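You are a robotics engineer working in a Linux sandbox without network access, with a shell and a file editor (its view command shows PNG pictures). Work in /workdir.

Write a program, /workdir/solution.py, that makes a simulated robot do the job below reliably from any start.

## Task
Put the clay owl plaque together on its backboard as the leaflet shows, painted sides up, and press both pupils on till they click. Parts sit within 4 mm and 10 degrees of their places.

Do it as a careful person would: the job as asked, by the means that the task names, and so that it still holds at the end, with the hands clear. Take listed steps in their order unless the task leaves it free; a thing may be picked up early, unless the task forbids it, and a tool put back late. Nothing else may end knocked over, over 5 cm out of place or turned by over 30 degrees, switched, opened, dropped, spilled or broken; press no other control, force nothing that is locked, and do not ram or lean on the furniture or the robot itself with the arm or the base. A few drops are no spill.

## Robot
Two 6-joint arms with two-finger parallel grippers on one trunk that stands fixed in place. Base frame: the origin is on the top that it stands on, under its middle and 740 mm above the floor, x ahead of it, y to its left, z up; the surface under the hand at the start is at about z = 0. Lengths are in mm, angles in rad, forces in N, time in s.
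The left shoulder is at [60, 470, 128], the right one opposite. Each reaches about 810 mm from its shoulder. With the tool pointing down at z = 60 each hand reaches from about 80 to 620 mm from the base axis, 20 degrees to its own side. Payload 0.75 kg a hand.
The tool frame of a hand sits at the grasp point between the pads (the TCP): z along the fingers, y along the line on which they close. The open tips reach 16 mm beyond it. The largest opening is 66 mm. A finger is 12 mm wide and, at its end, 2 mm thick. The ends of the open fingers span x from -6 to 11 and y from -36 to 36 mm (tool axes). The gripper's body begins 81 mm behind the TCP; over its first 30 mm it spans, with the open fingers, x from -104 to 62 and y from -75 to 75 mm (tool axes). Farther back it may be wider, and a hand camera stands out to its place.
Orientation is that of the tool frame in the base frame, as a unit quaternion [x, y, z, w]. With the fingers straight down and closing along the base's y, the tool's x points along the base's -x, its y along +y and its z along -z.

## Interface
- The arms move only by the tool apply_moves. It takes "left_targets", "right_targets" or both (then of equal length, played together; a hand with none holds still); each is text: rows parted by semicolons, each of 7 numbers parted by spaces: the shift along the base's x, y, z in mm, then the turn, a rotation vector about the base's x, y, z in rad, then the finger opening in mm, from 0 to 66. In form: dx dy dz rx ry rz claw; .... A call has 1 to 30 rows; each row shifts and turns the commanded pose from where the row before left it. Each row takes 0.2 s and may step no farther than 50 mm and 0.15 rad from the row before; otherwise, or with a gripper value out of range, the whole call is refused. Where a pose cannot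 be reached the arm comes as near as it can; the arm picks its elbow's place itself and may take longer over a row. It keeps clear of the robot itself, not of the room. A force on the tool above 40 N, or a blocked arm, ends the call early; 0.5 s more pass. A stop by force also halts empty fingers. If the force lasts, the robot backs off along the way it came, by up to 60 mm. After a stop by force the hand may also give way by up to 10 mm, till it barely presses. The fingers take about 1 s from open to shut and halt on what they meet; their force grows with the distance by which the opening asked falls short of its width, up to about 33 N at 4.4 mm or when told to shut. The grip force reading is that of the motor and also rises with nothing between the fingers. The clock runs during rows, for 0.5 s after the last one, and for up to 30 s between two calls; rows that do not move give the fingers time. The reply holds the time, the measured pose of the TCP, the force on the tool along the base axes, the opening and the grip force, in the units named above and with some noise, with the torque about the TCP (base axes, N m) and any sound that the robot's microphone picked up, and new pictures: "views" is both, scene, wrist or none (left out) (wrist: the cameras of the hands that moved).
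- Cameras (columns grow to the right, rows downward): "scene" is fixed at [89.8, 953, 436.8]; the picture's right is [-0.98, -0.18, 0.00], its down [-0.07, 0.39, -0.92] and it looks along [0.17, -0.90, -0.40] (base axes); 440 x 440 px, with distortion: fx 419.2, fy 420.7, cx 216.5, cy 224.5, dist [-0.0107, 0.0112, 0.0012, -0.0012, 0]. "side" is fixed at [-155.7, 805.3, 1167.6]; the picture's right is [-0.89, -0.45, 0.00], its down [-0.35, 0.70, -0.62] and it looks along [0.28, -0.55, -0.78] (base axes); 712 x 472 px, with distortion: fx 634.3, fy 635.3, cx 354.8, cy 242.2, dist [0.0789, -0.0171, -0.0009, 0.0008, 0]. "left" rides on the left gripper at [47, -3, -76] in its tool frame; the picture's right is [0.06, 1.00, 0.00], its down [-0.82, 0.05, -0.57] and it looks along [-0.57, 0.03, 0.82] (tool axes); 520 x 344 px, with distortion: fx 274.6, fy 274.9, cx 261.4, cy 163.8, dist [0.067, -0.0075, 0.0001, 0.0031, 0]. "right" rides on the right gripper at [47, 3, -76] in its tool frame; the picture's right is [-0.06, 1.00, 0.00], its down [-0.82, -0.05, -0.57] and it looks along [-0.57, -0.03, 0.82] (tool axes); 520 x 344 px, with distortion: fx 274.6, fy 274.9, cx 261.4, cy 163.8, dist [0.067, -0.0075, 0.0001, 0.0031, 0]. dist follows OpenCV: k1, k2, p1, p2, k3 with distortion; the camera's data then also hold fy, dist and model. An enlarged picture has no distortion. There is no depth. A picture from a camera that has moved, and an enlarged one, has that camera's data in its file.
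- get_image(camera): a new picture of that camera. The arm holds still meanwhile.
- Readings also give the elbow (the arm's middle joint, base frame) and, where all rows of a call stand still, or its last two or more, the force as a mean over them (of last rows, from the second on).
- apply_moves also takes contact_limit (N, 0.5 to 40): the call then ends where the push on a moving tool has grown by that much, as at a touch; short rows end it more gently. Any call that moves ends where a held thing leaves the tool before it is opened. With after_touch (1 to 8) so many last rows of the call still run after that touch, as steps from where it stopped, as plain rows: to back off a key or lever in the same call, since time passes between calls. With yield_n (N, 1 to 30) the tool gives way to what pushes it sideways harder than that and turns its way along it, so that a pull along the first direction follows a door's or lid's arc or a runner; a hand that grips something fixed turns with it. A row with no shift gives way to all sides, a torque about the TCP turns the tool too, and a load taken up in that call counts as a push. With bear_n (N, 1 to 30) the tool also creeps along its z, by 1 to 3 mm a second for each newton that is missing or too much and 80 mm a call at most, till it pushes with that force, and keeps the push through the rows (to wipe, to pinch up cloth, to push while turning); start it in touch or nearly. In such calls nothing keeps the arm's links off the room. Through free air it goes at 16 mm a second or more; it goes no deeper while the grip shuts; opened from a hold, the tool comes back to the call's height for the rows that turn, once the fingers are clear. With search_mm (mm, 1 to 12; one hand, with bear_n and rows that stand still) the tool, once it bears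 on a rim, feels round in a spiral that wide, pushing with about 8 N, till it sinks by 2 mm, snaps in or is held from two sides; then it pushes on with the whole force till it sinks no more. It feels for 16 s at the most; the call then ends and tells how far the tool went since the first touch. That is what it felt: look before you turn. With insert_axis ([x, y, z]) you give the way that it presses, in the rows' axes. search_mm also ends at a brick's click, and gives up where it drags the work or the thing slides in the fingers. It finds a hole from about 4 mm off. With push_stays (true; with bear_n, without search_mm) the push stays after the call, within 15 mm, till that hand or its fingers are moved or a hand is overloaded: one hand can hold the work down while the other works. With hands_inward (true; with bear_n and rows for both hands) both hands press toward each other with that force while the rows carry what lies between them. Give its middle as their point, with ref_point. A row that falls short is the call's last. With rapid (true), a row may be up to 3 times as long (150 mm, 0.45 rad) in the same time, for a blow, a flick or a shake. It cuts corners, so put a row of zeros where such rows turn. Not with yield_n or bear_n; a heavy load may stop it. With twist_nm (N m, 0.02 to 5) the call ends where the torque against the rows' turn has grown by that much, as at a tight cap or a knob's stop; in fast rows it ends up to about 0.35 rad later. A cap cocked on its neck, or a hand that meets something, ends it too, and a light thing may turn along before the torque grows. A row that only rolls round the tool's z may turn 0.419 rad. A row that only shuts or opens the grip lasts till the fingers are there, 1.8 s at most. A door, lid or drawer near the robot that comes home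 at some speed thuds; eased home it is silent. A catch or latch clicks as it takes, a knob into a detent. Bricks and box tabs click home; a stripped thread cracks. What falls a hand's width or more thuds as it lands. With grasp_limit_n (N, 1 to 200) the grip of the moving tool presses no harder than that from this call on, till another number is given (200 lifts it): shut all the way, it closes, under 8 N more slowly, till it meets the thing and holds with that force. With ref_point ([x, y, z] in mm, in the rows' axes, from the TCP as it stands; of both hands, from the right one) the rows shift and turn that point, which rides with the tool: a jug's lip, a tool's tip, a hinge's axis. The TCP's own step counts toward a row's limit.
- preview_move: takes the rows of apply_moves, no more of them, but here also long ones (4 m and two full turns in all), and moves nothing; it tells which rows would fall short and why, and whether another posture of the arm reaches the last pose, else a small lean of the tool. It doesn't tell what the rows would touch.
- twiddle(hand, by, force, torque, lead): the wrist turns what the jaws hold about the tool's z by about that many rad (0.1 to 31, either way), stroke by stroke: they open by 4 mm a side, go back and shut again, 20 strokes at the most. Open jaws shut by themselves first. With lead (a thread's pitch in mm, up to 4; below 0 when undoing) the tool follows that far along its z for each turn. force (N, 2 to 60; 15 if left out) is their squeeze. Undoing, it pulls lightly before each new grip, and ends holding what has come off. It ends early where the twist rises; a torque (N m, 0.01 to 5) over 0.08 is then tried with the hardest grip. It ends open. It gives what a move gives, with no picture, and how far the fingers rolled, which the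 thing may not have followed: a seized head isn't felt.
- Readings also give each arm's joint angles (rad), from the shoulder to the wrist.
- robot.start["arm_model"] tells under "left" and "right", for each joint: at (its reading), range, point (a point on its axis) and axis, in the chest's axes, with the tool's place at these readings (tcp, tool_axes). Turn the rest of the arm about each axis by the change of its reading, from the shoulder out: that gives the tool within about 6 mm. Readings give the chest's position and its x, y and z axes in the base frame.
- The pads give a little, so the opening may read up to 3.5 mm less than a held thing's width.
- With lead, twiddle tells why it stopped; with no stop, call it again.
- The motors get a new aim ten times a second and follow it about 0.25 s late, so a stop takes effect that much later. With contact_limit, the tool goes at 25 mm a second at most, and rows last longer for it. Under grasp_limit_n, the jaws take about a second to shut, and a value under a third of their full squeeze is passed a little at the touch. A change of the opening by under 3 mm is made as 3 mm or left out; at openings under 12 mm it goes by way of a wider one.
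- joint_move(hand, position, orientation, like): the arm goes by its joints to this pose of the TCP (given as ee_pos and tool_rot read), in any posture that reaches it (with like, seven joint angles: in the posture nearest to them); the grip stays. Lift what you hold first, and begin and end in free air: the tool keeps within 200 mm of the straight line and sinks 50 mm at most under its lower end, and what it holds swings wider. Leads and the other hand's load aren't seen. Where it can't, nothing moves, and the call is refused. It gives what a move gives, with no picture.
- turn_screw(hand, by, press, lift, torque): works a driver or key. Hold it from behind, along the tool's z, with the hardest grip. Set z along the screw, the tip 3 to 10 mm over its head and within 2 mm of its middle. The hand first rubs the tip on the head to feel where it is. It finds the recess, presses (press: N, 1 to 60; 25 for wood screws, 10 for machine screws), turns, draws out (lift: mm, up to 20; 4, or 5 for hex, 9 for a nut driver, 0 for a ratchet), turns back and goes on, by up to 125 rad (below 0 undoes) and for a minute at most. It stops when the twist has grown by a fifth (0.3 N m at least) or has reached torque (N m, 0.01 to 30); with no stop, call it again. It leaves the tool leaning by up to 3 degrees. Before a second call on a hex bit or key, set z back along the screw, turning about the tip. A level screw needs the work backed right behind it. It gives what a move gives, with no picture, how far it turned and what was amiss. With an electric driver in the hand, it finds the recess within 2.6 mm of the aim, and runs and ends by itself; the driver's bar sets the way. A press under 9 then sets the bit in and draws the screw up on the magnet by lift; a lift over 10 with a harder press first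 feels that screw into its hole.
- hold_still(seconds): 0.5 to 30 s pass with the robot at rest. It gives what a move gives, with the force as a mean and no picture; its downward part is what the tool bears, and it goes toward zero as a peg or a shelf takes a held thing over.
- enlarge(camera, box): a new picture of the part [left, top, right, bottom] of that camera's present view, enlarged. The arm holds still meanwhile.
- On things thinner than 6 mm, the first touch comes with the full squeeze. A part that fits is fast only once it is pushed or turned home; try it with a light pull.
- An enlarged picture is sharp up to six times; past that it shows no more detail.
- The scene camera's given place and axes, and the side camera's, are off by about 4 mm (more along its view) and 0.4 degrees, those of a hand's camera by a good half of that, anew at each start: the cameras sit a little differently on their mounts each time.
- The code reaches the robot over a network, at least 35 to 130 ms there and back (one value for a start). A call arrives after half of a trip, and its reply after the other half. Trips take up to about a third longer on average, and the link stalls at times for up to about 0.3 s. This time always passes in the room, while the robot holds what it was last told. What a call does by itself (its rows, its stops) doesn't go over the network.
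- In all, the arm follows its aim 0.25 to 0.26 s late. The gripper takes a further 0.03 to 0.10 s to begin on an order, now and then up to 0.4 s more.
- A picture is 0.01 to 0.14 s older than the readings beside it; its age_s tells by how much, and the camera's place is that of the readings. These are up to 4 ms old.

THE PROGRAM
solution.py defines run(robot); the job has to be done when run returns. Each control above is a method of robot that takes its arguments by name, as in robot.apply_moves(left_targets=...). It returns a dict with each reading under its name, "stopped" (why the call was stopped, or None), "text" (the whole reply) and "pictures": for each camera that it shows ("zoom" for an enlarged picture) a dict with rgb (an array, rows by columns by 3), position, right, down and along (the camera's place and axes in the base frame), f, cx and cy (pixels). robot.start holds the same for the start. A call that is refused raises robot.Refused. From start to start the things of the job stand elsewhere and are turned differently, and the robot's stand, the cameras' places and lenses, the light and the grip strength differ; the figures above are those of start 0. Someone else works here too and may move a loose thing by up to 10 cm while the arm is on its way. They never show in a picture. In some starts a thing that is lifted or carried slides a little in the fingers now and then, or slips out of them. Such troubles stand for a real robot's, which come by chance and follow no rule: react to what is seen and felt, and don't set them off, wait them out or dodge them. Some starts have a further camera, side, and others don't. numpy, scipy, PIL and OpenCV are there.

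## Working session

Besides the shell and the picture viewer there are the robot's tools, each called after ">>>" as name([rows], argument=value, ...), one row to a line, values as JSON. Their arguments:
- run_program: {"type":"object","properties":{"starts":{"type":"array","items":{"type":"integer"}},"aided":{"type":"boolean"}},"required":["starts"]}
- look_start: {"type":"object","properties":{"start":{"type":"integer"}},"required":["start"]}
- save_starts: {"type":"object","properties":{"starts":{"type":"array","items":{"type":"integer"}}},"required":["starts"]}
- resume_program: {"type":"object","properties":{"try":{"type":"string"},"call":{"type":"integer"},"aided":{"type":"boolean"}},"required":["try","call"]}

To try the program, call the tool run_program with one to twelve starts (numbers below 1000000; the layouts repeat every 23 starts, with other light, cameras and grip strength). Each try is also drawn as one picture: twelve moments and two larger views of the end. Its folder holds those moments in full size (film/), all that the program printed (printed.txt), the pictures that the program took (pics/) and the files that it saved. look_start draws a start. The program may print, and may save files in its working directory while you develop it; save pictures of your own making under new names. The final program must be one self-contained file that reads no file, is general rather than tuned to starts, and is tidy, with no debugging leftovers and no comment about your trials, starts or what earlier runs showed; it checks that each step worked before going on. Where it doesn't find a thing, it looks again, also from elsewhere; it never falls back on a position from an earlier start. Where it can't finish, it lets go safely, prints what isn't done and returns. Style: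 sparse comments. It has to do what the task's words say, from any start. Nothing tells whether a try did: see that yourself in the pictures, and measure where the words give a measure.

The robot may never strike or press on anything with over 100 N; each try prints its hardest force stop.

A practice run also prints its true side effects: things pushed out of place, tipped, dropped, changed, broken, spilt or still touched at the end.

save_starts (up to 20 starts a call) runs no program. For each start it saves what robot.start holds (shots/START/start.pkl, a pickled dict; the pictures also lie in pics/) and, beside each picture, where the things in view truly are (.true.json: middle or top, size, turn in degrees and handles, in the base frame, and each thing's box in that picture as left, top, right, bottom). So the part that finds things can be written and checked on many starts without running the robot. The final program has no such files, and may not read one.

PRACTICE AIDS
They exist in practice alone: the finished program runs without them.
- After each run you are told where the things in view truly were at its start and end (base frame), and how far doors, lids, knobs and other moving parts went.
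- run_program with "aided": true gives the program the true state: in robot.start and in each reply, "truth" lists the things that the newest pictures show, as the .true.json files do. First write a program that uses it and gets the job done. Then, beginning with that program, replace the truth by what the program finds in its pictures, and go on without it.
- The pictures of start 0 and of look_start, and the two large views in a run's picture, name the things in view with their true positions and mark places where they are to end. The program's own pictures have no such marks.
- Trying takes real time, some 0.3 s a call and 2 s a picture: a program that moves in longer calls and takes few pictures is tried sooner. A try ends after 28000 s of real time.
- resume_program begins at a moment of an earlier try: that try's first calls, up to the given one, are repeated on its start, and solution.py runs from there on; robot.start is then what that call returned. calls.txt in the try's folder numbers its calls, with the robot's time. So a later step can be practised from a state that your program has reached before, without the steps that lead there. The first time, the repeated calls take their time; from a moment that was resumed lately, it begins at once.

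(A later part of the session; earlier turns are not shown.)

>>> run_program(starts=[58,59,60,61,62,63,65,66,67,68,74,75])

```text
start 58: the program ran to its end; ended at 60 s after 51 calls; force stops 0; side effects: none; picture: runs/040_start58/film.png
truly, at the start (base frame, mm): plaque backboard middle [335.0, -60.0, 26.0], turned -90.0 degrees; long breast piece middle [262.0, 149.0, 5.0], turned -102.0 degrees; medium breast piece middle [394.0, 89.0, 5.0], turned -95.0 degrees; short breast piece middle [380.0, -263.0, 5.0], turned -92.0 degrees; long left wing middle [238.0, 404.0, 5.0], turned -85.0 degrees; medium left wing middle [168.0, 293.0, 5.0], turned -73.0 degrees; short left wing middle [498.0, 102.0, 5.0], turned -83.0 degrees; long right wing middle [559.0, -413.0, 5.0], turned -15.0 degrees; medium right wing middle [476.0, -443.0, 5.0], turned -4.0 degrees; short right wing middle [298.0, -230.0, 5.0], turned -80.0 degrees; owl head middle [470.0, 219.0, 5.0], turned 101.0 degrees; owl face middle [477.0, -235.0, 10.0], turned -77.0 degrees; owl beak middle [174.0, -340.0, 7.0], turned 118.0 degrees; eye ring middle [216.0, -467.0, 5.0], turned -79.0 degrees; eye ring middle [121.0, -116.0, 5.0], turned -16.0 degrees; clay branch middle [376.0, 248.0, 10.0], turned -90.0 degrees
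truly, at the end (base frame, mm): plaque backboard middle [335.0, -60.0, 26.0], turned -90.0 degrees; long breast piece middle [262.0, 149.0, 5.0], turned -102.0 degrees; medium breast piece middle [394.0, 89.0, 5.0], turned -95.0 degrees; short breast piece middle [380.0, -263.0, 5.0], turned -92.0 degrees; long left wing middle [238.0, 404.0, 5.0], turned -85.0 degrees; medium left wing middle [168.0, 293.0, 5.0], turned -73.0 degrees; short left wing middle [498.0, 102.0, 5.0], turned -83.0 degrees; long right wing middle [559.0, -413.0, 5.0], turned -15.0 degrees; medium right wing middle [476.0, -443.0, 5.0], turned -4.0 degrees; short right wing middle [298.0, -230.0, 5.0], turned -80.0 degrees; owl head middle [470.0, 219.0, 5.0], turned 101.0 degrees; owl face middle [477.0, -235.0, 10.0], turned -77.0 degrees; owl beak middle [174.0, -340.0, 7.0], turned 118.0 degrees; eye ring middle [216.0, -467.0, 5.0], turned -79.0 degrees; eye ring middle [121.0, -116.0, 5.0], turned -16.0 degrees; clay branch middle [376.0, 248.0, 10.0], turned -90.0 degrees
Stopped at the first look round: out of reach
Stopped at clearing the hands: out of reach
Not done: long left wing, long right wing, long breast piece, branch, head, medium left wing, medium right wing, medium breast piece, foot, foot, face, short left wing, short right wing, short breast piece, beak, eye ring, eye ring, pupil, pupil

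start 59: the program ran to its end; ended at 1319 s after 726 calls; force stops 0; side effects: none; picture: runs/040_start59/film.png
truly, at the start (base frame, mm): plaque backboard middle [342.0, 38.0, 26.0], turned -89.0 degrees; long breast piece middle [269.0, 190.0, 5.0], turned -87.0 degrees; medium breast piece middle [478.0, 265.0, 5.0], turned -64.0 degrees; short breast piece middle [471.0, -124.0, 5.0], turned -171.0 degrees; long left wing middle [192.0, 302.0, 5.0], turned -36.0 degrees; medium left wing middle [300.0, 283.0, 5.0], turned -41.0 degrees; short left wing middle [132.0, 110.0, 5.0], turned 14.0 degrees; long right wing middle [269.0, -105.0, 5.0], turned -98.0 degrees; medium right wing middle [85.0, -214.0, 5.0], turned 135.0 degrees; short right wing middle [247.0, -175.0, 5.0], turned -84.0 degrees; owl head middle [513.0, 411.0, 5.0], turned 114.0 degrees; owl face middle [520.0, -241.0, 10.0], turned -66.0 degrees; owl beak middle [545.0, -393.0, 7.0], turned -30.0 degrees; eye ring middle [232.0, -372.0, 5.0], turned 173.0 degrees; eye ring middle [425.0, -276.0, 5.0], turned -175.0 degrees; clay branch middle [261.0, 543.0, 10.0], turned -16.0 degrees
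truly, at the end (base frame, mm): plaque backboard middle [342.0, 39.0, 26.0], turned -88.0 degrees; long breast piece middle [322.0, 38.0, 19.0], turned -87.0 degrees; medium breast piece middle [341.0, 40.0, 29.0], turned -89.0 degrees; short breast piece middle [360.0, 39.0, 39.0], turned -88.0 degrees; long left wing middle [331.0, 93.0, 19.0], turned -92.0 degrees; medium left wing middle [345.0, 92.0, 29.0], turned -92.0 degrees; short left wing middle [360.0, 92.0, 39.0], turned -88.0 degrees; long right wing middle [334.0, -15.0, 19.0], turned -85.0 degrees; medium right wing middle [348.0, -13.0, 29.0], turned -87.0 degrees; short right wing middle [362.0, -12.0, 39.0], turned -88.0 degrees; owl head middle [426.0, 42.0, 19.0], turned -89.0 degrees; owl face middle [416.0, 41.0, 34.0], turned -88.0 degrees; owl beak middle [401.0, 41.0, 41.0], turned -88.0 degrees; eye ring middle [419.0, 65.0, 39.0], turned 58.0 degrees; eye ring middle [421.0, 18.0, 39.0], turned 84.0 degrees; clay branch middle [247.0, 36.0, 24.0], turned -88.0 degrees
The owl is put together and both pupils have clicked.

start 60: the program ran to its end; ended at 54 s after 51 calls; force stops 0; side effects: none; picture: runs/040_start60/film.png
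truly, at the start (base frame, mm): plaque backboard middle [335.0, -10.0, 26.0], turned -90.0 degrees; long breast piece middle [287.0, 140.0, 5.0], turned -83.0 degrees; medium breast piece middle [454.0, 147.0, 5.0], turned 103.0 degrees; short breast piece middle [302.0, -177.0, 5.0], turned -86.0 degrees; long left wing middle [76.0, 237.0, 5.0], turned 4.0 degrees; medium left wing middle [85.0, 4.0, 5.0], turned 5.0 degrees; short left wing middle [484.0, 348.0, 5.0], turned -174.0 degrees; long right wing middle [266.0, -274.0, 5.0], turned -85.0 degrees; medium right wing middle [267.0, -365.0, 5.0], turned -175.0 degrees; short right wing middle [437.0, -339.0, 5.0], turned 107.0 degrees; owl head middle [536.0, 255.0, 5.0], turned -13.0 degrees; owl face middle [507.0, -220.0, 10.0], turned -102.0 degrees; owl beak middle [367.0, -426.0, 7.0], turned 54.0 degrees; eye ring middle [158.0, -349.0, 5.0], turned 40.0 degrees; eye ring middle [60.0, -176.0, 5.0], turned -83.0 degrees; clay branch middle [379.0, 312.0, 10.0], turned -62.0 degrees
truly, at the end (base frame, mm): plaque backboard middle [335.0, -10.0, 26.0], turned -90.0 degrees; long breast piece middle [287.0, 140.0, 5.0], turned -83.0 degrees; medium breast piece middle [454.0, 147.0, 5.0], turned 103.0 degrees; short breast piece middle [302.0, -177.0, 5.0], turned -86.0 degrees; long left wing middle [76.0, 237.0, 5.0], turned 4.0 degrees; medium left wing middle [85.0, 4.0, 5.0], turned 5.0 degrees; short left wing middle [484.0, 348.0, 5.0], turned -174.0 degrees; long right wing middle [266.0, -274.0, 5.0], turned -85.0 degrees; medium right wing middle [267.0, -365.0, 5.0], turned -175.0 degrees; short right wing middle [437.0, -339.0, 5.0], turned 107.0 degrees; owl head middle [536.0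, 255.0, 5.0], turned -13.0 degrees; owl face middle [507.0, -220.0, 10.0], turned -102.0 degrees; owl beak middle [367.0, -426.0, 7.0], turned 54.0 degrees; eye ring middle [158.0, -349.0, 5.0], turned 40.0 degrees; eye ring middle [60.0, -176.0, 5.0], turned -83.0 degrees; clay branch middle [379.0, 312.0, 10.0], turned -62.0 degrees
Stopped at the first look round: out of reach
Stopped at clearing the hands: out of reach
Not done: long left wing, long right wing, long breast piece, branch, head, medium left wing, medium right wing, medium breast piece, foot, foot, face, short left wing, short right wing, short breast piece, beak, eye ring, eye ring, pupil, pupil

start 61: the program ran to its end; ended at 1301 s after 761 calls; force stops 2, the hardest at 49 N; side effects: none; picture: runs/040_start61/film.png
truly, at the start (base frame, mm): plaque backboard middle [335.0, -10.0, 26.0], turned -90.0 degrees; long breast piece middle [111.0, 138.0, 5.0], turned -123.0 degrees; medium breast piece middle [326.0, 152.0, 5.0], turned 96.0 degrees; short breast piece middle [154.0, -355.0, 5.0], turned 60.0 degrees; long left wing middle [335.0, 419.0, 5.0], turned 1.0 degrees; medium left wing middle [120.0, 303.0, 5.0], turned -81.0 degrees; short left wing middle [252.0, 286.0, 5.0], turned 94.0 degrees; long right wing middle [156.0, -230.0, 5.0], turned -103.0 degrees; medium right wing middle [460.0, -187.0, 5.0], turned 105.0 degrees; short right wing middle [271.0, -238.0, 5.0], turned 91.0 degrees; owl head middle [549.0, 278.0, 5.0], turned 146.0 degrees; owl face middle [339.0, -459.0, 10.0], turned 132.0 degrees; owl beak middle [276.0, -355.0, 7.0], turned 65.0 degrees; eye ring middle [398.0, -263.0, 5.0], turned -146.0 degrees; eye ring middle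 [117.0, -44.0, 5.0], turned 118.0 degrees; clay branch middle [424.0, 307.0, 10.0], turned -88.0 degrees
truly, at the end (base frame, mm): plaque backboard middle [335.0, -9.0, 26.0], turned -90.0 degrees; long breast piece middle [315.0, -7.0, 19.0], turned -93.0 degrees; medium breast piece middle [334.0, -9.0, 29.0], turned -92.0 degrees; short breast piece middle [354.0, -9.0, 39.0], turned -90.0 degrees; long left wing middle [325.0, 45.0, 19.0], turned -93.0 degrees; medium left wing middle [339.0, 44.0, 29.0], turned -93.0 degrees; short left wing middle [353.0, 43.0, 39.0], turned -93.0 degrees; long right wing middle [325.0, -63.0, 19.0], turned -86.0 degrees; medium right wing middle [340.0, -62.0, 29.0], turned -88.0 degrees; short right wing middle [354.0, -61.0, 39.0], turned -88.0 degrees; owl head middle [419.0, -10.0, 19.0], turned -90.0 degrees; owl face middle [410.0, -9.0, 34.0], turned -90.0 degrees; owl beak middle [395.0, -9.0, 41.0], turned -90.0 degrees; eye ring middle [413.0, -33.0, 39.0], turned 128.0 degrees; eye ring middle [414.0, 16.0, 39.0], turned -141.0 degrees; clay branch middle [240.0, -10.0, 24.0], turned -90.0 degrees
The owl is put together and both pupils have clicked.

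start 62: the program ran to its end; ended at 1387 s after 807 calls; force stops 0; side effects: none; picture: runs/040_start62/film.png
truly, at the start (base frame, mm): plaque backboard middle [365.0, -62.0, 26.0], turned 89.0 degrees; long breast piece middle [279.0, 106.0, 5.0], turned -99.0 degrees; medium breast piece middle [556.0, 256.0, 5.0], turned 142.0 degrees; short breast piece middle [369.0, -476.0, 5.0], turned -76.0 degrees; long left wing middle [205.0, 265.0, 5.0], turned -107.0 degrees; medium left wing middle [87.0, 132.0, 5.0], turned 44.0 degrees; short left wing middle [193.0, 392.0, 5.0], turned 0.0 degrees; long right wing middle [133.0, 16.0, 5.0], turned -1.0 degrees; medium right wing middle [366.0, -266.0, 5.0], turned -138.0 degrees; short right wing middle [484.0, -416.0, 5.0], turned -94.0 degrees; owl head middle [409.0, 166.0, 5.0], turned -98.0 degrees; owl face middle [235.0, -260.0, 10.0], turned -25.0 degrees; owl beak middle [184.0, -43.0, 7.0], turned -153.0 degrees; eye ring middle [184.0, -156.0, 5.0], turned 42.0 degrees; eye ring middle [530.0, -492.0, 5.0], turned 89.0 degrees; clay branch middle [400.0, 396.0, 10.0], turned 28.0 degrees
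truly, at the end (base frame, mm): plaque backboard middle [365.0, -61.0, 26.0], turned 89.0 degrees; long breast piece middle [384.0, -62.0, 19.0], turned 88.0 degrees; medium breast piece middle [365.0, -61.0, 29.0], turned 89.0 degrees; short breast piece middle [346.0, -60.0, 39.0], turned 89.0 degrees; long left wing middle [374.0, -115.0, 19.0], turned 86.0 degrees; medium left wing middle [359.0, -114.0, 29.0], turned 86.0 degrees; short left wing middle [345.0, -113.0, 39.0], turned 89.0 degrees; long right wing middle [375.0, -7.0, 19.0], turned 92.0 degrees; medium right wing middle [360.0, -9.0, 29.0], turned 87.0 degrees; short right wing middle [346.0, -8.0, 39.0], turned 89.0 degrees; owl head middle [280.0, -59.0, 19.0], turned 90.0 degrees; owl face middle [289.0, -60.0, 34.0], turned 91.0 degrees; owl beak middle [304.0, -60.0, 41.0], turned 91.0 degrees; eye ring middle [286.0, -36.0, 39.0], turned 132.0 degrees; eye ring middle [285.0, -84.0, 39.0], turned -171.0 degrees; clay branch middle [458.0, -62.0, 24.0], turned 89.0 degrees
The owl is put together and both pupils have clicked.

start 63: the program ran to its end; ended at 1284 s after 771 calls; force stops 0; side effects: none; picture: runs/040_start63/film.png
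truly, at the start (base frame, mm): plaque backboard middle [348.0, -67.0, 26.0], turned -91.0 degrees; long breast piece middle [249.0, 126.0, 5.0], turned -89.0 degrees; medium breast piece middle [377.0, 103.0, 5.0], turned -94.0 degrees; short breast piece middle [577.0, -421.0, 5.0], turned -86.0 degrees; long left wing middle [248.0, 424.0, 5.0], turned 16.0 degrees; medium left wing middle [215.0, 298.0, 5.0], turned 7.0 degrees; short left wing middle [104.0, 18.0, 5.0], turned 26.0 degrees; long right wing middle [365.0, -447.0, 5.0], turned 22.0 degrees; medium right wing middle [137.0, -187.0, 5.0], turned 142.0 degrees; short right wing middle [136.0, -96.0, 5.0], turned -179.0 degrees; owl head middle [491.0, 242.0, 5.0], turned 79.0 degrees; owl face middle [355.0, -326.0, 10.0], turned 175.0 degrees; owl beak middle [154.0, -380.0, 7.0], turned 82.0 degrees; eye ring middle [230.0, -294.0, 5.0], turned -161.0 degrees; eye ring middle [48.0, -237.0, 5.0], turned -156.0 degrees; clay branch middle [357.0, 311.0, 10.0], turned -107.0 degrees
truly, at the end (base frame, mm): plaque backboard middle [348.0, -66.0, 26.0], turned -90.0 degrees; long breast piece middle [329.0, -66.0, 19.0], turned -91.0 degrees; medium breast piece middle [348.0, -67.0, 29.0], turned -90.0 degrees; short breast piece middle [366.0, -67.0, 39.0], turned -91.0 degrees; long left wing middle [339.0, -12.0, 19.0], turned -94.0 degrees; medium left wing middle [354.0, -13.0, 29.0], turned -94.0 degrees; short left wing middle [368.0, -14.0, 39.0], turned -92.0 degrees; long right wing middle [338.0, -120.0, 19.0], turned -87.0 degrees; medium right wing middle [353.0, -119.0, 29.0], turned -87.0 degrees; short right wing middle [366.0, -119.0, 39.0], turned -91.0 degrees; owl head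 middle [434.0, -67.0, 19.0], turned -91.0 degrees; owl face middle [424.0, -67.0, 34.0], turned -90.0 degrees; owl beak middle [408.0, -67.0, 41.0], turned -91.0 degrees; eye ring middle [427.0, -91.0, 39.0], turned 150.0 degrees; eye ring middle [427.0, -43.0, 39.0], turned -111.0 degrees; clay branch middle [254.0, -66.0, 24.0], turned -90.0 degrees
The owl is put together and both pupils have clicked.

start 65: the program ran to its end; ended at 1196 s after 718 calls; force stops 0; side effects: none; picture: runs/040_start65/film.png
truly, at the start (base frame, mm): plaque backboard middle [335.0, 40.0, 26.0], turned -90.0 degrees; long breast piece middle [230.0, 219.0, 5.0], turned -59.0 degrees; medium breast piece middle [462.0, 207.0, 5.0], turned 84.0 degrees; short breast piece middle [338.0, -118.0, 5.0], turned 140.0 degrees; long left wing middle [162.0, 350.0, 5.0], turned 133.0 degrees; medium left wing middle [247.0, 532.0, 5.0], turned -138.0 degrees; short left wing middle [338.0, 219.0, 5.0], turned -173.0 degrees; long right wing middle [227.0, -157.0, 5.0], turned 146.0 degrees; medium right wing middle [560.0, -279.0, 5.0], turned -41.0 degrees; short right wing middle [347.0, -335.0, 5.0], turned -10.0 degrees; owl head middle [491.0, 362.0, 5.0], turned -126.0 degrees; owl face middle [472.0, -109.0, 10.0], turned 177.0 degrees; owl beak middle [365.0, -218.0, 7.0], turned -133.0 degrees; eye ring middle [382.0, -440.0, 5.0], turned 29.0 degrees; eye ring middle [120.0, -120.0, 5.0], turned 47.0 degrees; clay branch middle [355.0, 380.0, 10.0], turned -81.0 degrees
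truly, at the end (base frame, mm): plaque backboard middle [336.0, 38.0, 26.0], turned -90.0 degrees; long breast piece middle [316.0, 37.0, 19.0], turned -88.0 degrees; medium breast piece middle [335.0, 38.0, 29.0], turned -91.0 degrees; short breast piece middle [354.0, 39.0, 39.0], turned -90.0 degrees; long left wing middle [325.0, 91.0, 19.0], turned -91.0 degrees; medium left wing middle [341.0, 91.0, 29.0], turned -92.0 degrees; short left wing middle [354.0, 91.0, 39.0], turned -91.0 degrees; long right wing middle [326.0, -16.0, 19.0], turned -86.0 degrees; medium right wing middle [341.0, -14.0, 29.0], turned -90.0 degrees; short right wing middle [355.0, -13.0, 39.0], turned -90.0 degrees; owl head middle [420.0, 39.0, 19.0], turned -90.0 degrees; owl face middle [411.0, 38.0, 34.0], turned -89.0 degrees; owl beak middle [396.0, 38.0, 41.0], turned -90.0 degrees; eye ring middle [414.0, 62.0, 39.0], turned -153.0 degrees; eye ring middle [414.0, 14.0, 39.0], turned 63.0 degrees; clay branch middle [241.0, 38.0, 24.0], turned -90.0 degrees
The owl is put together and both pupils have clicked.

start 66: the program ran to its end; ended at 1307 s after 761 calls; force stops 1, the hardest at 40 N; side effects: none; picture: runs/040_start66/film.png
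truly, at the start (base frame, mm): plaque backboard middle [311.0, 36.0, 26.0], turned -89.0 degrees; long breast piece middle [297.0, 193.0, 5.0], turned -79.0 degrees; medium breast piece middle [459.0, 235.0, 5.0], turned -84.0 degrees; short breast piece middle [418.0, -142.0, 5.0], turned 94.0 degrees; long left wing middle [271.0, 522.0, 5.0], turned 69.0 degrees; medium left wing middle [278.0, 321.0, 5.0], turned 140.0 degrees; short left wing middle [45.0, 91.0, 5.0], turned 164.0 degrees; long right wing middle [304.0, -131.0, 5.0], turned -87.0 degrees; medium right wing middle [573.0, -417.0, 5.0], turned 81.0 degrees; short right wing middle [299.0, -292.0, 5.0], turned -161.0 degrees; owl head middle [511.0, 390.0, 5.0], turned 135.0 degrees; owl face middle [551.0, -276.0, 10.0], turned 9.0 degrees; owl beak middle [474.0, -175.0, 7.0], turned 158.0 degrees; eye ring middle [159.0, -106.0, 5.0], turned 11.0 degrees; eye ring middle [409.0, -262.0, 5.0], turned 15.0 degrees; clay branch middle [365.0, 352.0, 10.0], turned -94.0 degrees
truly, at the end (base frame, mm): plaque backboard middle [311.0, 37.0, 26.0], turned -88.0 degrees; long breast piece middle [291.0, 35.0, 19.0], turned -86.0 degrees; medium breast piece middle [310.0, 37.0, 29.0], turned -87.0 degrees; short breast piece middle [330.0, 38.0, 39.0], turned -88.0 degrees; long left wing middle [300.0, 91.0, 19.0], turned -92.0 degrees; medium left wing middle [315.0, 90.0, 29.0], turned -91.0 degrees; short left wing middle [328.0, 90.0, 39.0], turned -88.0 degrees; long right wing middle [302.0, -15.0, 19.0], turned -88.0 degrees; medium right wing middle [318.0, -15.0, 29.0], turned -87.0 degrees; short right wing middle [332.0, -14.0, 39.0], turned -86.0 degrees; owl head middle [396.0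, 40.0, 19.0], turned -88.0 degrees; owl face middle [386.0, 40.0, 34.0], turned -89.0 degrees; owl beak middle [371.0, 40.0, 41.0], turned -89.0 degrees; eye ring middle [390.0, 16.0, 39.0], turned 15.0 degrees; eye ring middle [389.0, 63.0, 39.0], turned -134.0 degrees; clay branch middle [217.0, 35.0, 24.0], turned -88.0 degrees
The owl is put together and both pupils have clicked.

start 67: the program ran to its end; ended at 1380 s after 786 calls; force stops 0; side effects: none; picture: runs/040_start67/film.png
truly, at the start (base frame, mm): plaque backboard middle [333.0, 50.0, 26.0], turned -88.0 degrees; long breast piece middle [255.0, 202.0, 5.0], turned -87.0 degrees; medium breast piece middle [446.0, 198.0, 5.0], turned -87.0 degrees; short breast piece middle [258.0, -397.0, 5.0], turned 127.0 degrees; long left wing middle [265.0, 485.0, 5.0], turned 107.0 degrees; medium left wing middle [203.0, 396.0, 5.0], turned 57.0 degrees; short left wing middle [285.0, 294.0, 5.0], turned 3.0 degrees; long right wing middle [285.0, -167.0, 5.0], turned -81.0 degrees; medium right wing middle [401.0, -134.0, 5.0], turned -45.0 degrees; short right wing middle [607.0, -284.0, 5.0], turned -142.0 degrees; owl head middle [553.0, 341.0, 5.0], turned 24.0 degrees; owl face middle [406.0, -303.0, 10.0], turned -5.0 degrees; owl beak middle [326.0, -110.0, 7.0], turned -97.0 degrees; eye ring middle [184.0, -200.0, 5.0], turned 71.0 degrees; eye ring middle [249.0, -286.0, 5.0], turned -4.0 degrees; clay branch middle [372.0, 349.0, 10.0], turned -94.0 degrees
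truly, at the end (base frame, mm): plaque backboard middle [334.0, 50.0, 26.0], turned -88.0 degrees; long breast piece middle [314.0, 49.0, 19.0], turned -87.0 degrees; medium breast piece middle [333.0, 51.0, 29.0], turned -88.0 degrees; short breast piece middle [352.0, 51.0, 39.0], turned -88.0 degrees; long left wing middle [322.0, 104.0, 19.0], turned -91.0 degrees; medium left wing middle [337.0, 103.0, 29.0], turned -90.0 degrees; short left wing middle [351.0, 103.0, 39.0], turned -90.0 degrees; long right wing middle [326.0, -4.0, 19.0], turned -85.0 degrees; medium right wing middle [341.0, -2.0, 29.0], turned -87.0 degrees; short right wing middle [355.0, -1.0, 39.0], turned -87.0 degrees; owl head middle [418.0, 54.0, 19.0], turned -88.0 degrees; owl face middle [408.0, 53.0, 34.0], turned -88.0 degrees; owl beak middle [394.0, 53.0, 41.0], turned -88.0 degrees; eye ring middle [413.0, 29.0, 39.0], turned -46.0 degrees; eye ring middle [412.0, 77.0, 39.0], turned -99.0 degrees; clay branch middle [239.0, 46.0, 24.0], turned -88.0 degrees
The owl is put together and both pupils have clicked.

start 68: the program ran to its end; ended at 1235 s after 726 calls; force stops 0; side effects: none; picture: runs/040_start68/film.png
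truly, at the start (base frame, mm): plaque backboard middle [335.0, 40.0, 26.0], turned -90.0 degrees; long breast piece middle [370.0, 199.0, 5.0], turned 97.0 degrees; medium breast piece middle [494.0, 225.0, 5.0], turned -173.0 degrees; short breast piece middle [316.0, -435.0, 5.0], turned -11.0 degrees; long left wing middle [303.0, 547.0, 5.0], turned 31.0 degrees; medium left wing middle [266.0, 360.0, 5.0], turned 100.0 degrees; short left wing middle [151.0, 305.0, 5.0], turned -111.0 degrees; long right wing middle [128.0, -49.0, 5.0], turned -77.0 degrees; medium right wing middle [166.0, -353.0, 5.0], turned 7.0 degrees; short right wing middle [506.0, -360.0, 5.0], turned 47.0 degrees; owl head middle [523.0, 373.0, 5.0], turned -127.0 degrees; owl face middle [370.0, -171.0, 10.0], turned -89.0 degrees; owl beak middle [61.0, -208.0, 7.0], turned 97.0 degrees; eye ring middle [323.0, -262.0, 5.0], turned 28.0 degrees; eye ring middle [503.0, -108.0, 5.0], turned -91.0 degrees; clay branch middle [349.0, 344.0, 10.0], turned -89.0 degrees
truly, at the end (base frame, mm): plaque backboard middle [335.0, 40.0, 26.0], turned -90.0 degrees; long breast piece middle [315.0, 41.0, 19.0], turned -91.0 degrees; medium breast piece middle [334.0, 41.0, 29.0], turned -91.0 degrees; short breast piece middle [354.0, 40.0, 39.0], turned -90.0 degrees; long left wing middle [325.0, 94.0, 19.0], turned -94.0 degrees; medium left wing middle [340.0, 93.0, 29.0], turned -93.0 degrees; short left wing middle [353.0, 93.0, 39.0], turned -93.0 degrees; long right wing middle [325.0, -14.0, 19.0], turned -86.0 degrees; medium right wing middle [340.0, -12.0, 29.0], turned -89.0 degrees; short right wing middle [354.0, -11.0, 39.0], turned -90.0 degrees; owl head middle [420.0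, 40.0, 19.0], turned -90.0 degrees; owl face middle [410.0, 41.0, 34.0], turned -89.0 degrees; owl beak middle [395.0, 40.0, 41.0], turned -89.0 degrees; eye ring middle [413.0, 64.0, 39.0], turned -47.0 degrees; eye ring middle [413.0, 16.0, 39.0], turned -16.0 degrees; clay branch middle [241.0, 40.0, 24.0], turned -90.0 degrees
The owl is put together and both pupils have clicked.

start 74: the program ran to its end; ended at 1256 s after 759 calls; force stops 0; side effects: none; picture: runs/040_start74/film.png
truly, at the start (base frame, mm): plaque backboard middle [330.0, -49.0, 26.0], turned -88.0 degrees; long breast piece middle [278.0, 97.0, 5.0], turned -90.0 degrees; medium breast piece middle [421.0, 105.0, 5.0], turned -89.0 degrees; short breast piece middle [467.0, -205.0, 5.0], turned 59.0 degrees; long left wing middle [261.0, 355.0, 5.0], turned -57.0 degrees; medium left wing middle [305.0, 216.0, 5.0], turned -16.0 degrees; short left wing middle [99.0, 0.0, 5.0], turned -54.0 degrees; long right wing middle [266.0, -216.0, 5.0], turned -88.0 degrees; medium right wing middle [327.0, -395.0, 5.0], turned 124.0 degrees; short right wing middle [222.0, -368.0, 5.0], turned -67.0 degrees; owl head middle [513.0, 310.0, 5.0], turned -33.0 degrees; owl face middle [634.0, -401.0, 10.0], turned 126.0 degrees; owl beak middle [366.0, -202.0, 7.0], turned -165.0 degrees; eye ring middle [419.0, -400.0, 5.0], turned 122.0 degrees; eye ring middle [315.0, -479.0, 5.0], turned -21.0 degrees; clay branch middle [395.0, 245.0, 10.0], turned -90.0 degrees
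truly, at the end (base frame, mm): plaque backboard middle [330.0, -49.0, 26.0], turned -88.0 degrees; long breast piece middle [310.0, -50.0, 19.0], turned -87.0 degrees; medium breast piece middle [329.0, -48.0, 29.0], turned -89.0 degrees; short breast piece middle [349.0, -48.0, 39.0], turned -89.0 degrees; long left wing middle [319.0, 5.0, 19.0], turned -92.0 degrees; medium left wing middle [334.0, 5.0, 29.0], turned -92.0 degrees; short left wing middle [347.0, 4.0, 39.0], turned -88.0 degrees; long right wing middle [322.0, -102.0, 19.0], turned -87.0 degrees; medium right wing middle [337.0, -101.0, 29.0], turned -86.0 degrees; short right wing middle [351.0, -100.0, 39.0], turned -88.0 degrees; owl head middle [416.0, -47.0, 19.0], turned -88.0 degrees; owl face middle [406.0, -47.0, 34.0], turned -88.0 degrees; owl beak middle [391.0, -47.0, 41.0], turned -88.0 degrees; eye ring middle [410.0, -71.0, 39.0], turned -147.0 degrees; eye ring middle [409.0, -23.0, 39.0], turned 43.0 degrees; clay branch middle [236.0, -51.0, 24.0], turned -88.0 degrees
The owl is put together and both pupils have clicked.

start 75: the program ran to its end; ended at 1290 s after 752 calls; force stops 0; side effects: none; picture: runs/040_start75/film.png
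truly, at the start (base frame, mm): plaque backboard middle [327.0, 28.0, 26.0], turned -91.0 degrees; long breast piece middle [310.0, 231.0, 5.0], turned -74.0 degrees; medium breast piece middle [456.0, 201.0, 5.0], turned 107.0 degrees; short breast piece middle [432.0, -124.0, 5.0], turned 178.0 degrees; long left wing middle [132.0, 238.0, 5.0], turned 25.0 degrees; medium left wing middle [352.0, 354.0, 5.0], turned 120.0 degrees; short left wing middle [226.0, 324.0, 5.0], turned 88.0 degrees; long right wing middle [268.0, -110.0, 5.0], turned -90.0 degrees; medium right wing middle [302.0, -231.0, 5.0], turned 95.0 degrees; short right wing middle [461.0, -228.0, 5.0], turned 83.0 degrees; owl head middle [456.0, 337.0, 5.0], turned 89.0 degrees; owl face middle [565.0, -175.0, 10.0], turned -28.0 degrees; owl beak middle [124.0, -48.0, 7.0], turned -150.0 degrees; eye ring middle [167.0, -313.0, 5.0], turned -57.0 degrees; eye ring middle [242.0, -427.0, 5.0], turned -4.0 degrees; clay branch middle [276.0, 474.0, 10.0], turned 19.0 degrees
truly, at the end (base frame, mm): plaque backboard middle [327.0, 28.0, 26.0], turned -92.0 degrees; long breast piece middle [307.0, 27.0, 19.0], turned -89.0 degrees; medium breast piece middle [327.0, 28.0, 29.0], turned -91.0 degrees; short breast piece middle [345.0, 27.0, 39.0], turned -92.0 degrees; long left wing middle [319.0, 82.0, 19.0], turned -95.0 degrees; medium left wing middle [334.0, 81.0, 29.0], turned -92.0 degrees; short left wing middle [348.0, 80.0, 39.0], turned -92.0 degrees; long right wing middle [316.0, -25.0, 19.0], turned -89.0 degrees; medium right wing middle [331.0, -24.0, 29.0], turned -92.0 degrees; short right wing middle [344.0, -25.0, 39.0], turned -92.0 degrees; owl head middle [412.0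, 26.0, 19.0], turned -91.0 degrees; owl face middle [403.0, 26.0, 34.0], turned -91.0 degrees; owl beak middle [388.0, 27.0, 41.0], turned -90.0 degrees; eye ring middle [405.0, 2.0, 39.0], turned -151.0 degrees; eye ring middle [407.0, 50.0, 39.0], turned 161.0 degrees; clay branch middle [233.0, 30.0, 24.0], turned -92.0 degrees
The owl is put together and both pupils have clicked.
```

```bash
cd /workdir && cat runs/040_start58/say.txt | head -60; echo; cat runs/040_start60/say.txt | head -60; cat lib.py | head -60; sed -n 1,40p src/kin.py
```

```text
2   SETBACK out of reach 
7   SETBACK out of reach 
12   SETBACK out of reach 
17   SETBACK out of reach 
22   SETBACK out of reach 
27   SETBACK out of reach 
27 Traceback (most recent call last):
  File "solution.py", line 2047, in run
    stage()
    ~~~~~^^
  File "solution.py", line 2017, in assemble
    self.insist("the first look round", self.survey, lambda: self.surveyed, 6)
    ~~~~~~~~~~~^^^^^^^^^^^^^^^^^^^^^^^^^^^^^^^^^^^^^^^^^^^^^^^^^^^^^^^^^^^^^^^
  File "solution.py", line 1976, in insist
    raise Setback(f"{what}: {reason}")
<run_path>.Setback: the first look round: out of reach

31   SETBACK out of reach 
36   SETBACK out of reach 
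41   SETBACK out of reach 
46   SETBACK out of reach 
51   SETBACK out of reach 
51 Traceback (most recent call last):
  File "solution.py", line 2047, in run
    stage()
    ~~~~~^^
  File "solution.py", line 2034, in withdraw
    self.insist("clearing the hands", self.clear, lambda: all(a.parked and not a.held for a in self.arms), 5)
    ~~~~~~~~~~~^^^^^^^^^^^^^^^^^^^^^^^^^^^^^^^^^^^^^^^^^^^^^^^^^^^^^^^^^^^^^^^^^^^^^^^^^^^^^^^^^^^^^^^^^^^^^^
  File "solution.py", line 1976, in insist
    raise Setback(f"{what}: {reason}")
<run_path>.Setback: clearing the hands: out of reach


2   SETBACK out of reach 
7   SETBACK out of reach 
12   SETBACK out of reach 
17   SETBACK out of reach 
22   SETBACK out of reach 
27   SETBACK out of reach 
27 Traceback (most recent call last):
  File "solution.py", line 2047, in run
    stage()
    ~~~~~^^
  File "solution.py", line 2017, in assemble
    self.insist("the first look round", self.survey, lambda: self.surveyed, 6)
    ~~~~~~~~~~~^^^^^^^^^^^^^^^^^^^^^^^^^^^^^^^^^^^^^^^^^^^^^^^^^^^^^^^^^^^^^^^
  File "solution.py", line 1976, in insist
    raise Setback(f"{what}: {reason}")
<run_path>.Setback: the first look round: out of reach

31   SETBACK out of reach 
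36   SETBACK out of reach 
41   SETBACK out of reach 
46   SETBACK out of reach 
51   SETBACK out of reach 
51 Traceback (most recent call last):
  File "solution.py", line 2047, in run
    stage()
    ~~~~~^^
  File "solution.py", line 2034, in withdraw
    self.insist("clearing the hands", self.clear, lambda: all(a.parked and not a.held for a in self.arms), 5)
    ~~~~~~~~~~~^^^^^^^^^^^^^^^^^^^^^^^^^^^^^^^^^^^^^^^^^^^^^^^^^^^^^^^^^^^^^^^^^^^^^^^^^^^^^^^^^^^^^^^^^^^^^^
  File "solution.py", line 1976, in insist
    raise Setback(f"{what}: {reason}")
<run_path>.Setback: clearing the hands: out of reach

import sys,json,pickle,time,glob
sys.path.insert(0,'/workdir');sys.path.insert(0,'/workdir/src')
import build
exec(compile(build.src,'/workdir/tmp/all.py','exec'));open('/workdir/tmp/all.py','w').write(build.src)
from kin import loadlog
from mont import mont
np.set_printoptions(suppress=True,linewidth=200,precision=1)
def imread(f): return cv2.imread(f)[...,::-1]
def replay(d):
    """the log with pictures attached"""
    L=loadlog(d);groups={}
    for f in glob.glob(d+'/pics/*.png'):
        n,c=f.split('/')[-1][:-4].split('_',1);groups.setdefault(int(n),{})[c]=f
    gs=[groups[k] for k in sorted(groups)];i=0
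    for n,name,kw,r,t in L:
        if r['pictures']:
            if i>=len(gs): r['pictures']={};continue
            for c,p in r['pictures'].items(): p['file']=gs[i][c]
            i+=1
    for p in L[0][3]['pictures'].values(): p['rgb']=imread(p['file'])
    return L
class Fake:
    class Refused(Exception): pass
    def __init__(s,start): s.start=start
def shot(arm,r):
    arm.note(r);d=dict(r['pictures'][arm.side]);d['rgb']=imread(d['file']);p=Picture(d);p.lens,p.T=arm.lens,arm.tool@arm.lens;return p
def draw(picture,bodies,sc=1.5,gam=.7):
    im=cv2.resize((255*(picture.rgb/255)**gam).astype('u1'),None,fx=sc,fy=sc,interpolation=cv2.INTER_CUBIC)
    e=Edges(picture,bodies);e.search(2.5,0*e.uv)
    if len(e.uv):
        r,_,X=e.misfit();uv=picture.pixels(X)
        for p,f,x in zip(uv,e.found,r):
            cv2.circle(im,tuple((((p+.5)*sc-.5)*16).astype(int)),12,(0,255,0) if f and abs(x)<1 else (255,0,0),-1,cv2.LINE_AA,4)
    return im
def thaw(d,n=None):
    s=open('/workdir/src/dev.py').read();exec(s[:s.index('np.set')]+s[s.index('def _thaw'):s.index('_fill=')],globals())
    ck=pickle.load(open(d+'/ck.pkl','rb'));return _thaw(ck[n if n is not None else max(ck)],None)
def roommap(J):
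    r=J.room;im=np.zeros(r.bare.shape+(3,),'u1');im[r.bare]=(0,90,0);im[r.taken&~r.bare]=(200,200,200);im[...,0]=np.maximum(im[...,0],(r.relief.heights>0)*120)
    im=cv2.resize(im,None,fx=3,fy=3,interpolation=cv2.INTER_NEAREST)
    for b in J.bench.plaque+J.bench.loose:
        for c in b.model.convex: cv2.polylines(im,[cv2.convexHull(((apply(b.T,c)[:,1::-1]-r.SPOTS[0,0,::-1])/2+1).astype(np.int32))],True,(255,255,0))
    return im[::-1,::-1].copy()
import numpy as np
from scipy.spatial.transform import Rotation as Rot
UPPER, BEND, FORE, WRIST = 305.9, 0.1974, 300.0, 199.7
def rv(v): return Rot.from_rotvec(v).as_matrix()
def lg(R): return Rot.from_matrix(R).as_rotvec()
def rz(a):
    c,s=np.cos(a),np.sin(a); return np.array([[c,-s,0],[s,c,0],[0,0,1.]])
def ry(a):
    c,s=np.cos(a),np.sin(a); return np.array([[c,0,s],[0,1.,0],[-s,0,c]])
SH={'left':np.array([60,470,128.]),'right':np.array([60,-470,128.])}
def fk(side,q):
    A=rz(q[0]); F=A@ry(q[1]+q[2]); R=F@rz(q[3])@ry(q[4])@rz(q[5])
    return SH[side]+UPPER*(A@ry(q[1]+BEND))[:,2]+FORE*F[:,2]+WRIST*R[:,2],R
def ik(side,p,R):
    w=p-WRIST*R[:,2]-SH[side]; d=np.linalg.norm(w); az=np.arctan2(w[1],w[0])
    lean=np.arctan2(np.hypot(w[0],w[1]),w[2])
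    a=lean-np.arccos(np.clip((UPPER**2+d*d-FORE**2)/(2*UPPER*d),-1,1))
    b=lean+np.arccos(np.clip((FORE**2+d*d-UPPER**2)/(2*FORE*d),-1,1))
    M=(rz(az)@ry(b)).T@R
    return np.array([az,a-BEND,b-a+BEND,np.arctan2(M[1,2],M[0,2]),np.arccos(np.clip(M[2,2],-1,1)),np.arctan2(M[2,1],-M[2,0])])
def jac(side,q):
    p,R=fk(side,q);J=np.zeros((6,6))
    for j in range(6):
        e=np.zeros(6);e[j]=1e-5;p2,R2=fk(side,q+e);J[:3,j]=(p2-p)/1e-5;J[3:,j]=lg(R2@R.T)/1e-5
    return J
def qread(side,r):
    q=np.array(r[side+'_joint angles'])[[0,1,3,4,5,6]]
    return q*(np.array([-1,1,1,-1,1,-1]) if side=='left' else 1)
def pread(side,r): return np.array(r[side+'_ee_pos'],float),Rot.from_quat(r[side+'_tool_rot']).as_matrix()
def loadlog(d):
    import pickle
    out=[]
    with open(d+'/log.pkl','rb') as f:
        while True:
            try: out.append(pickle.load(f))
            except Exception: break
    return out
```

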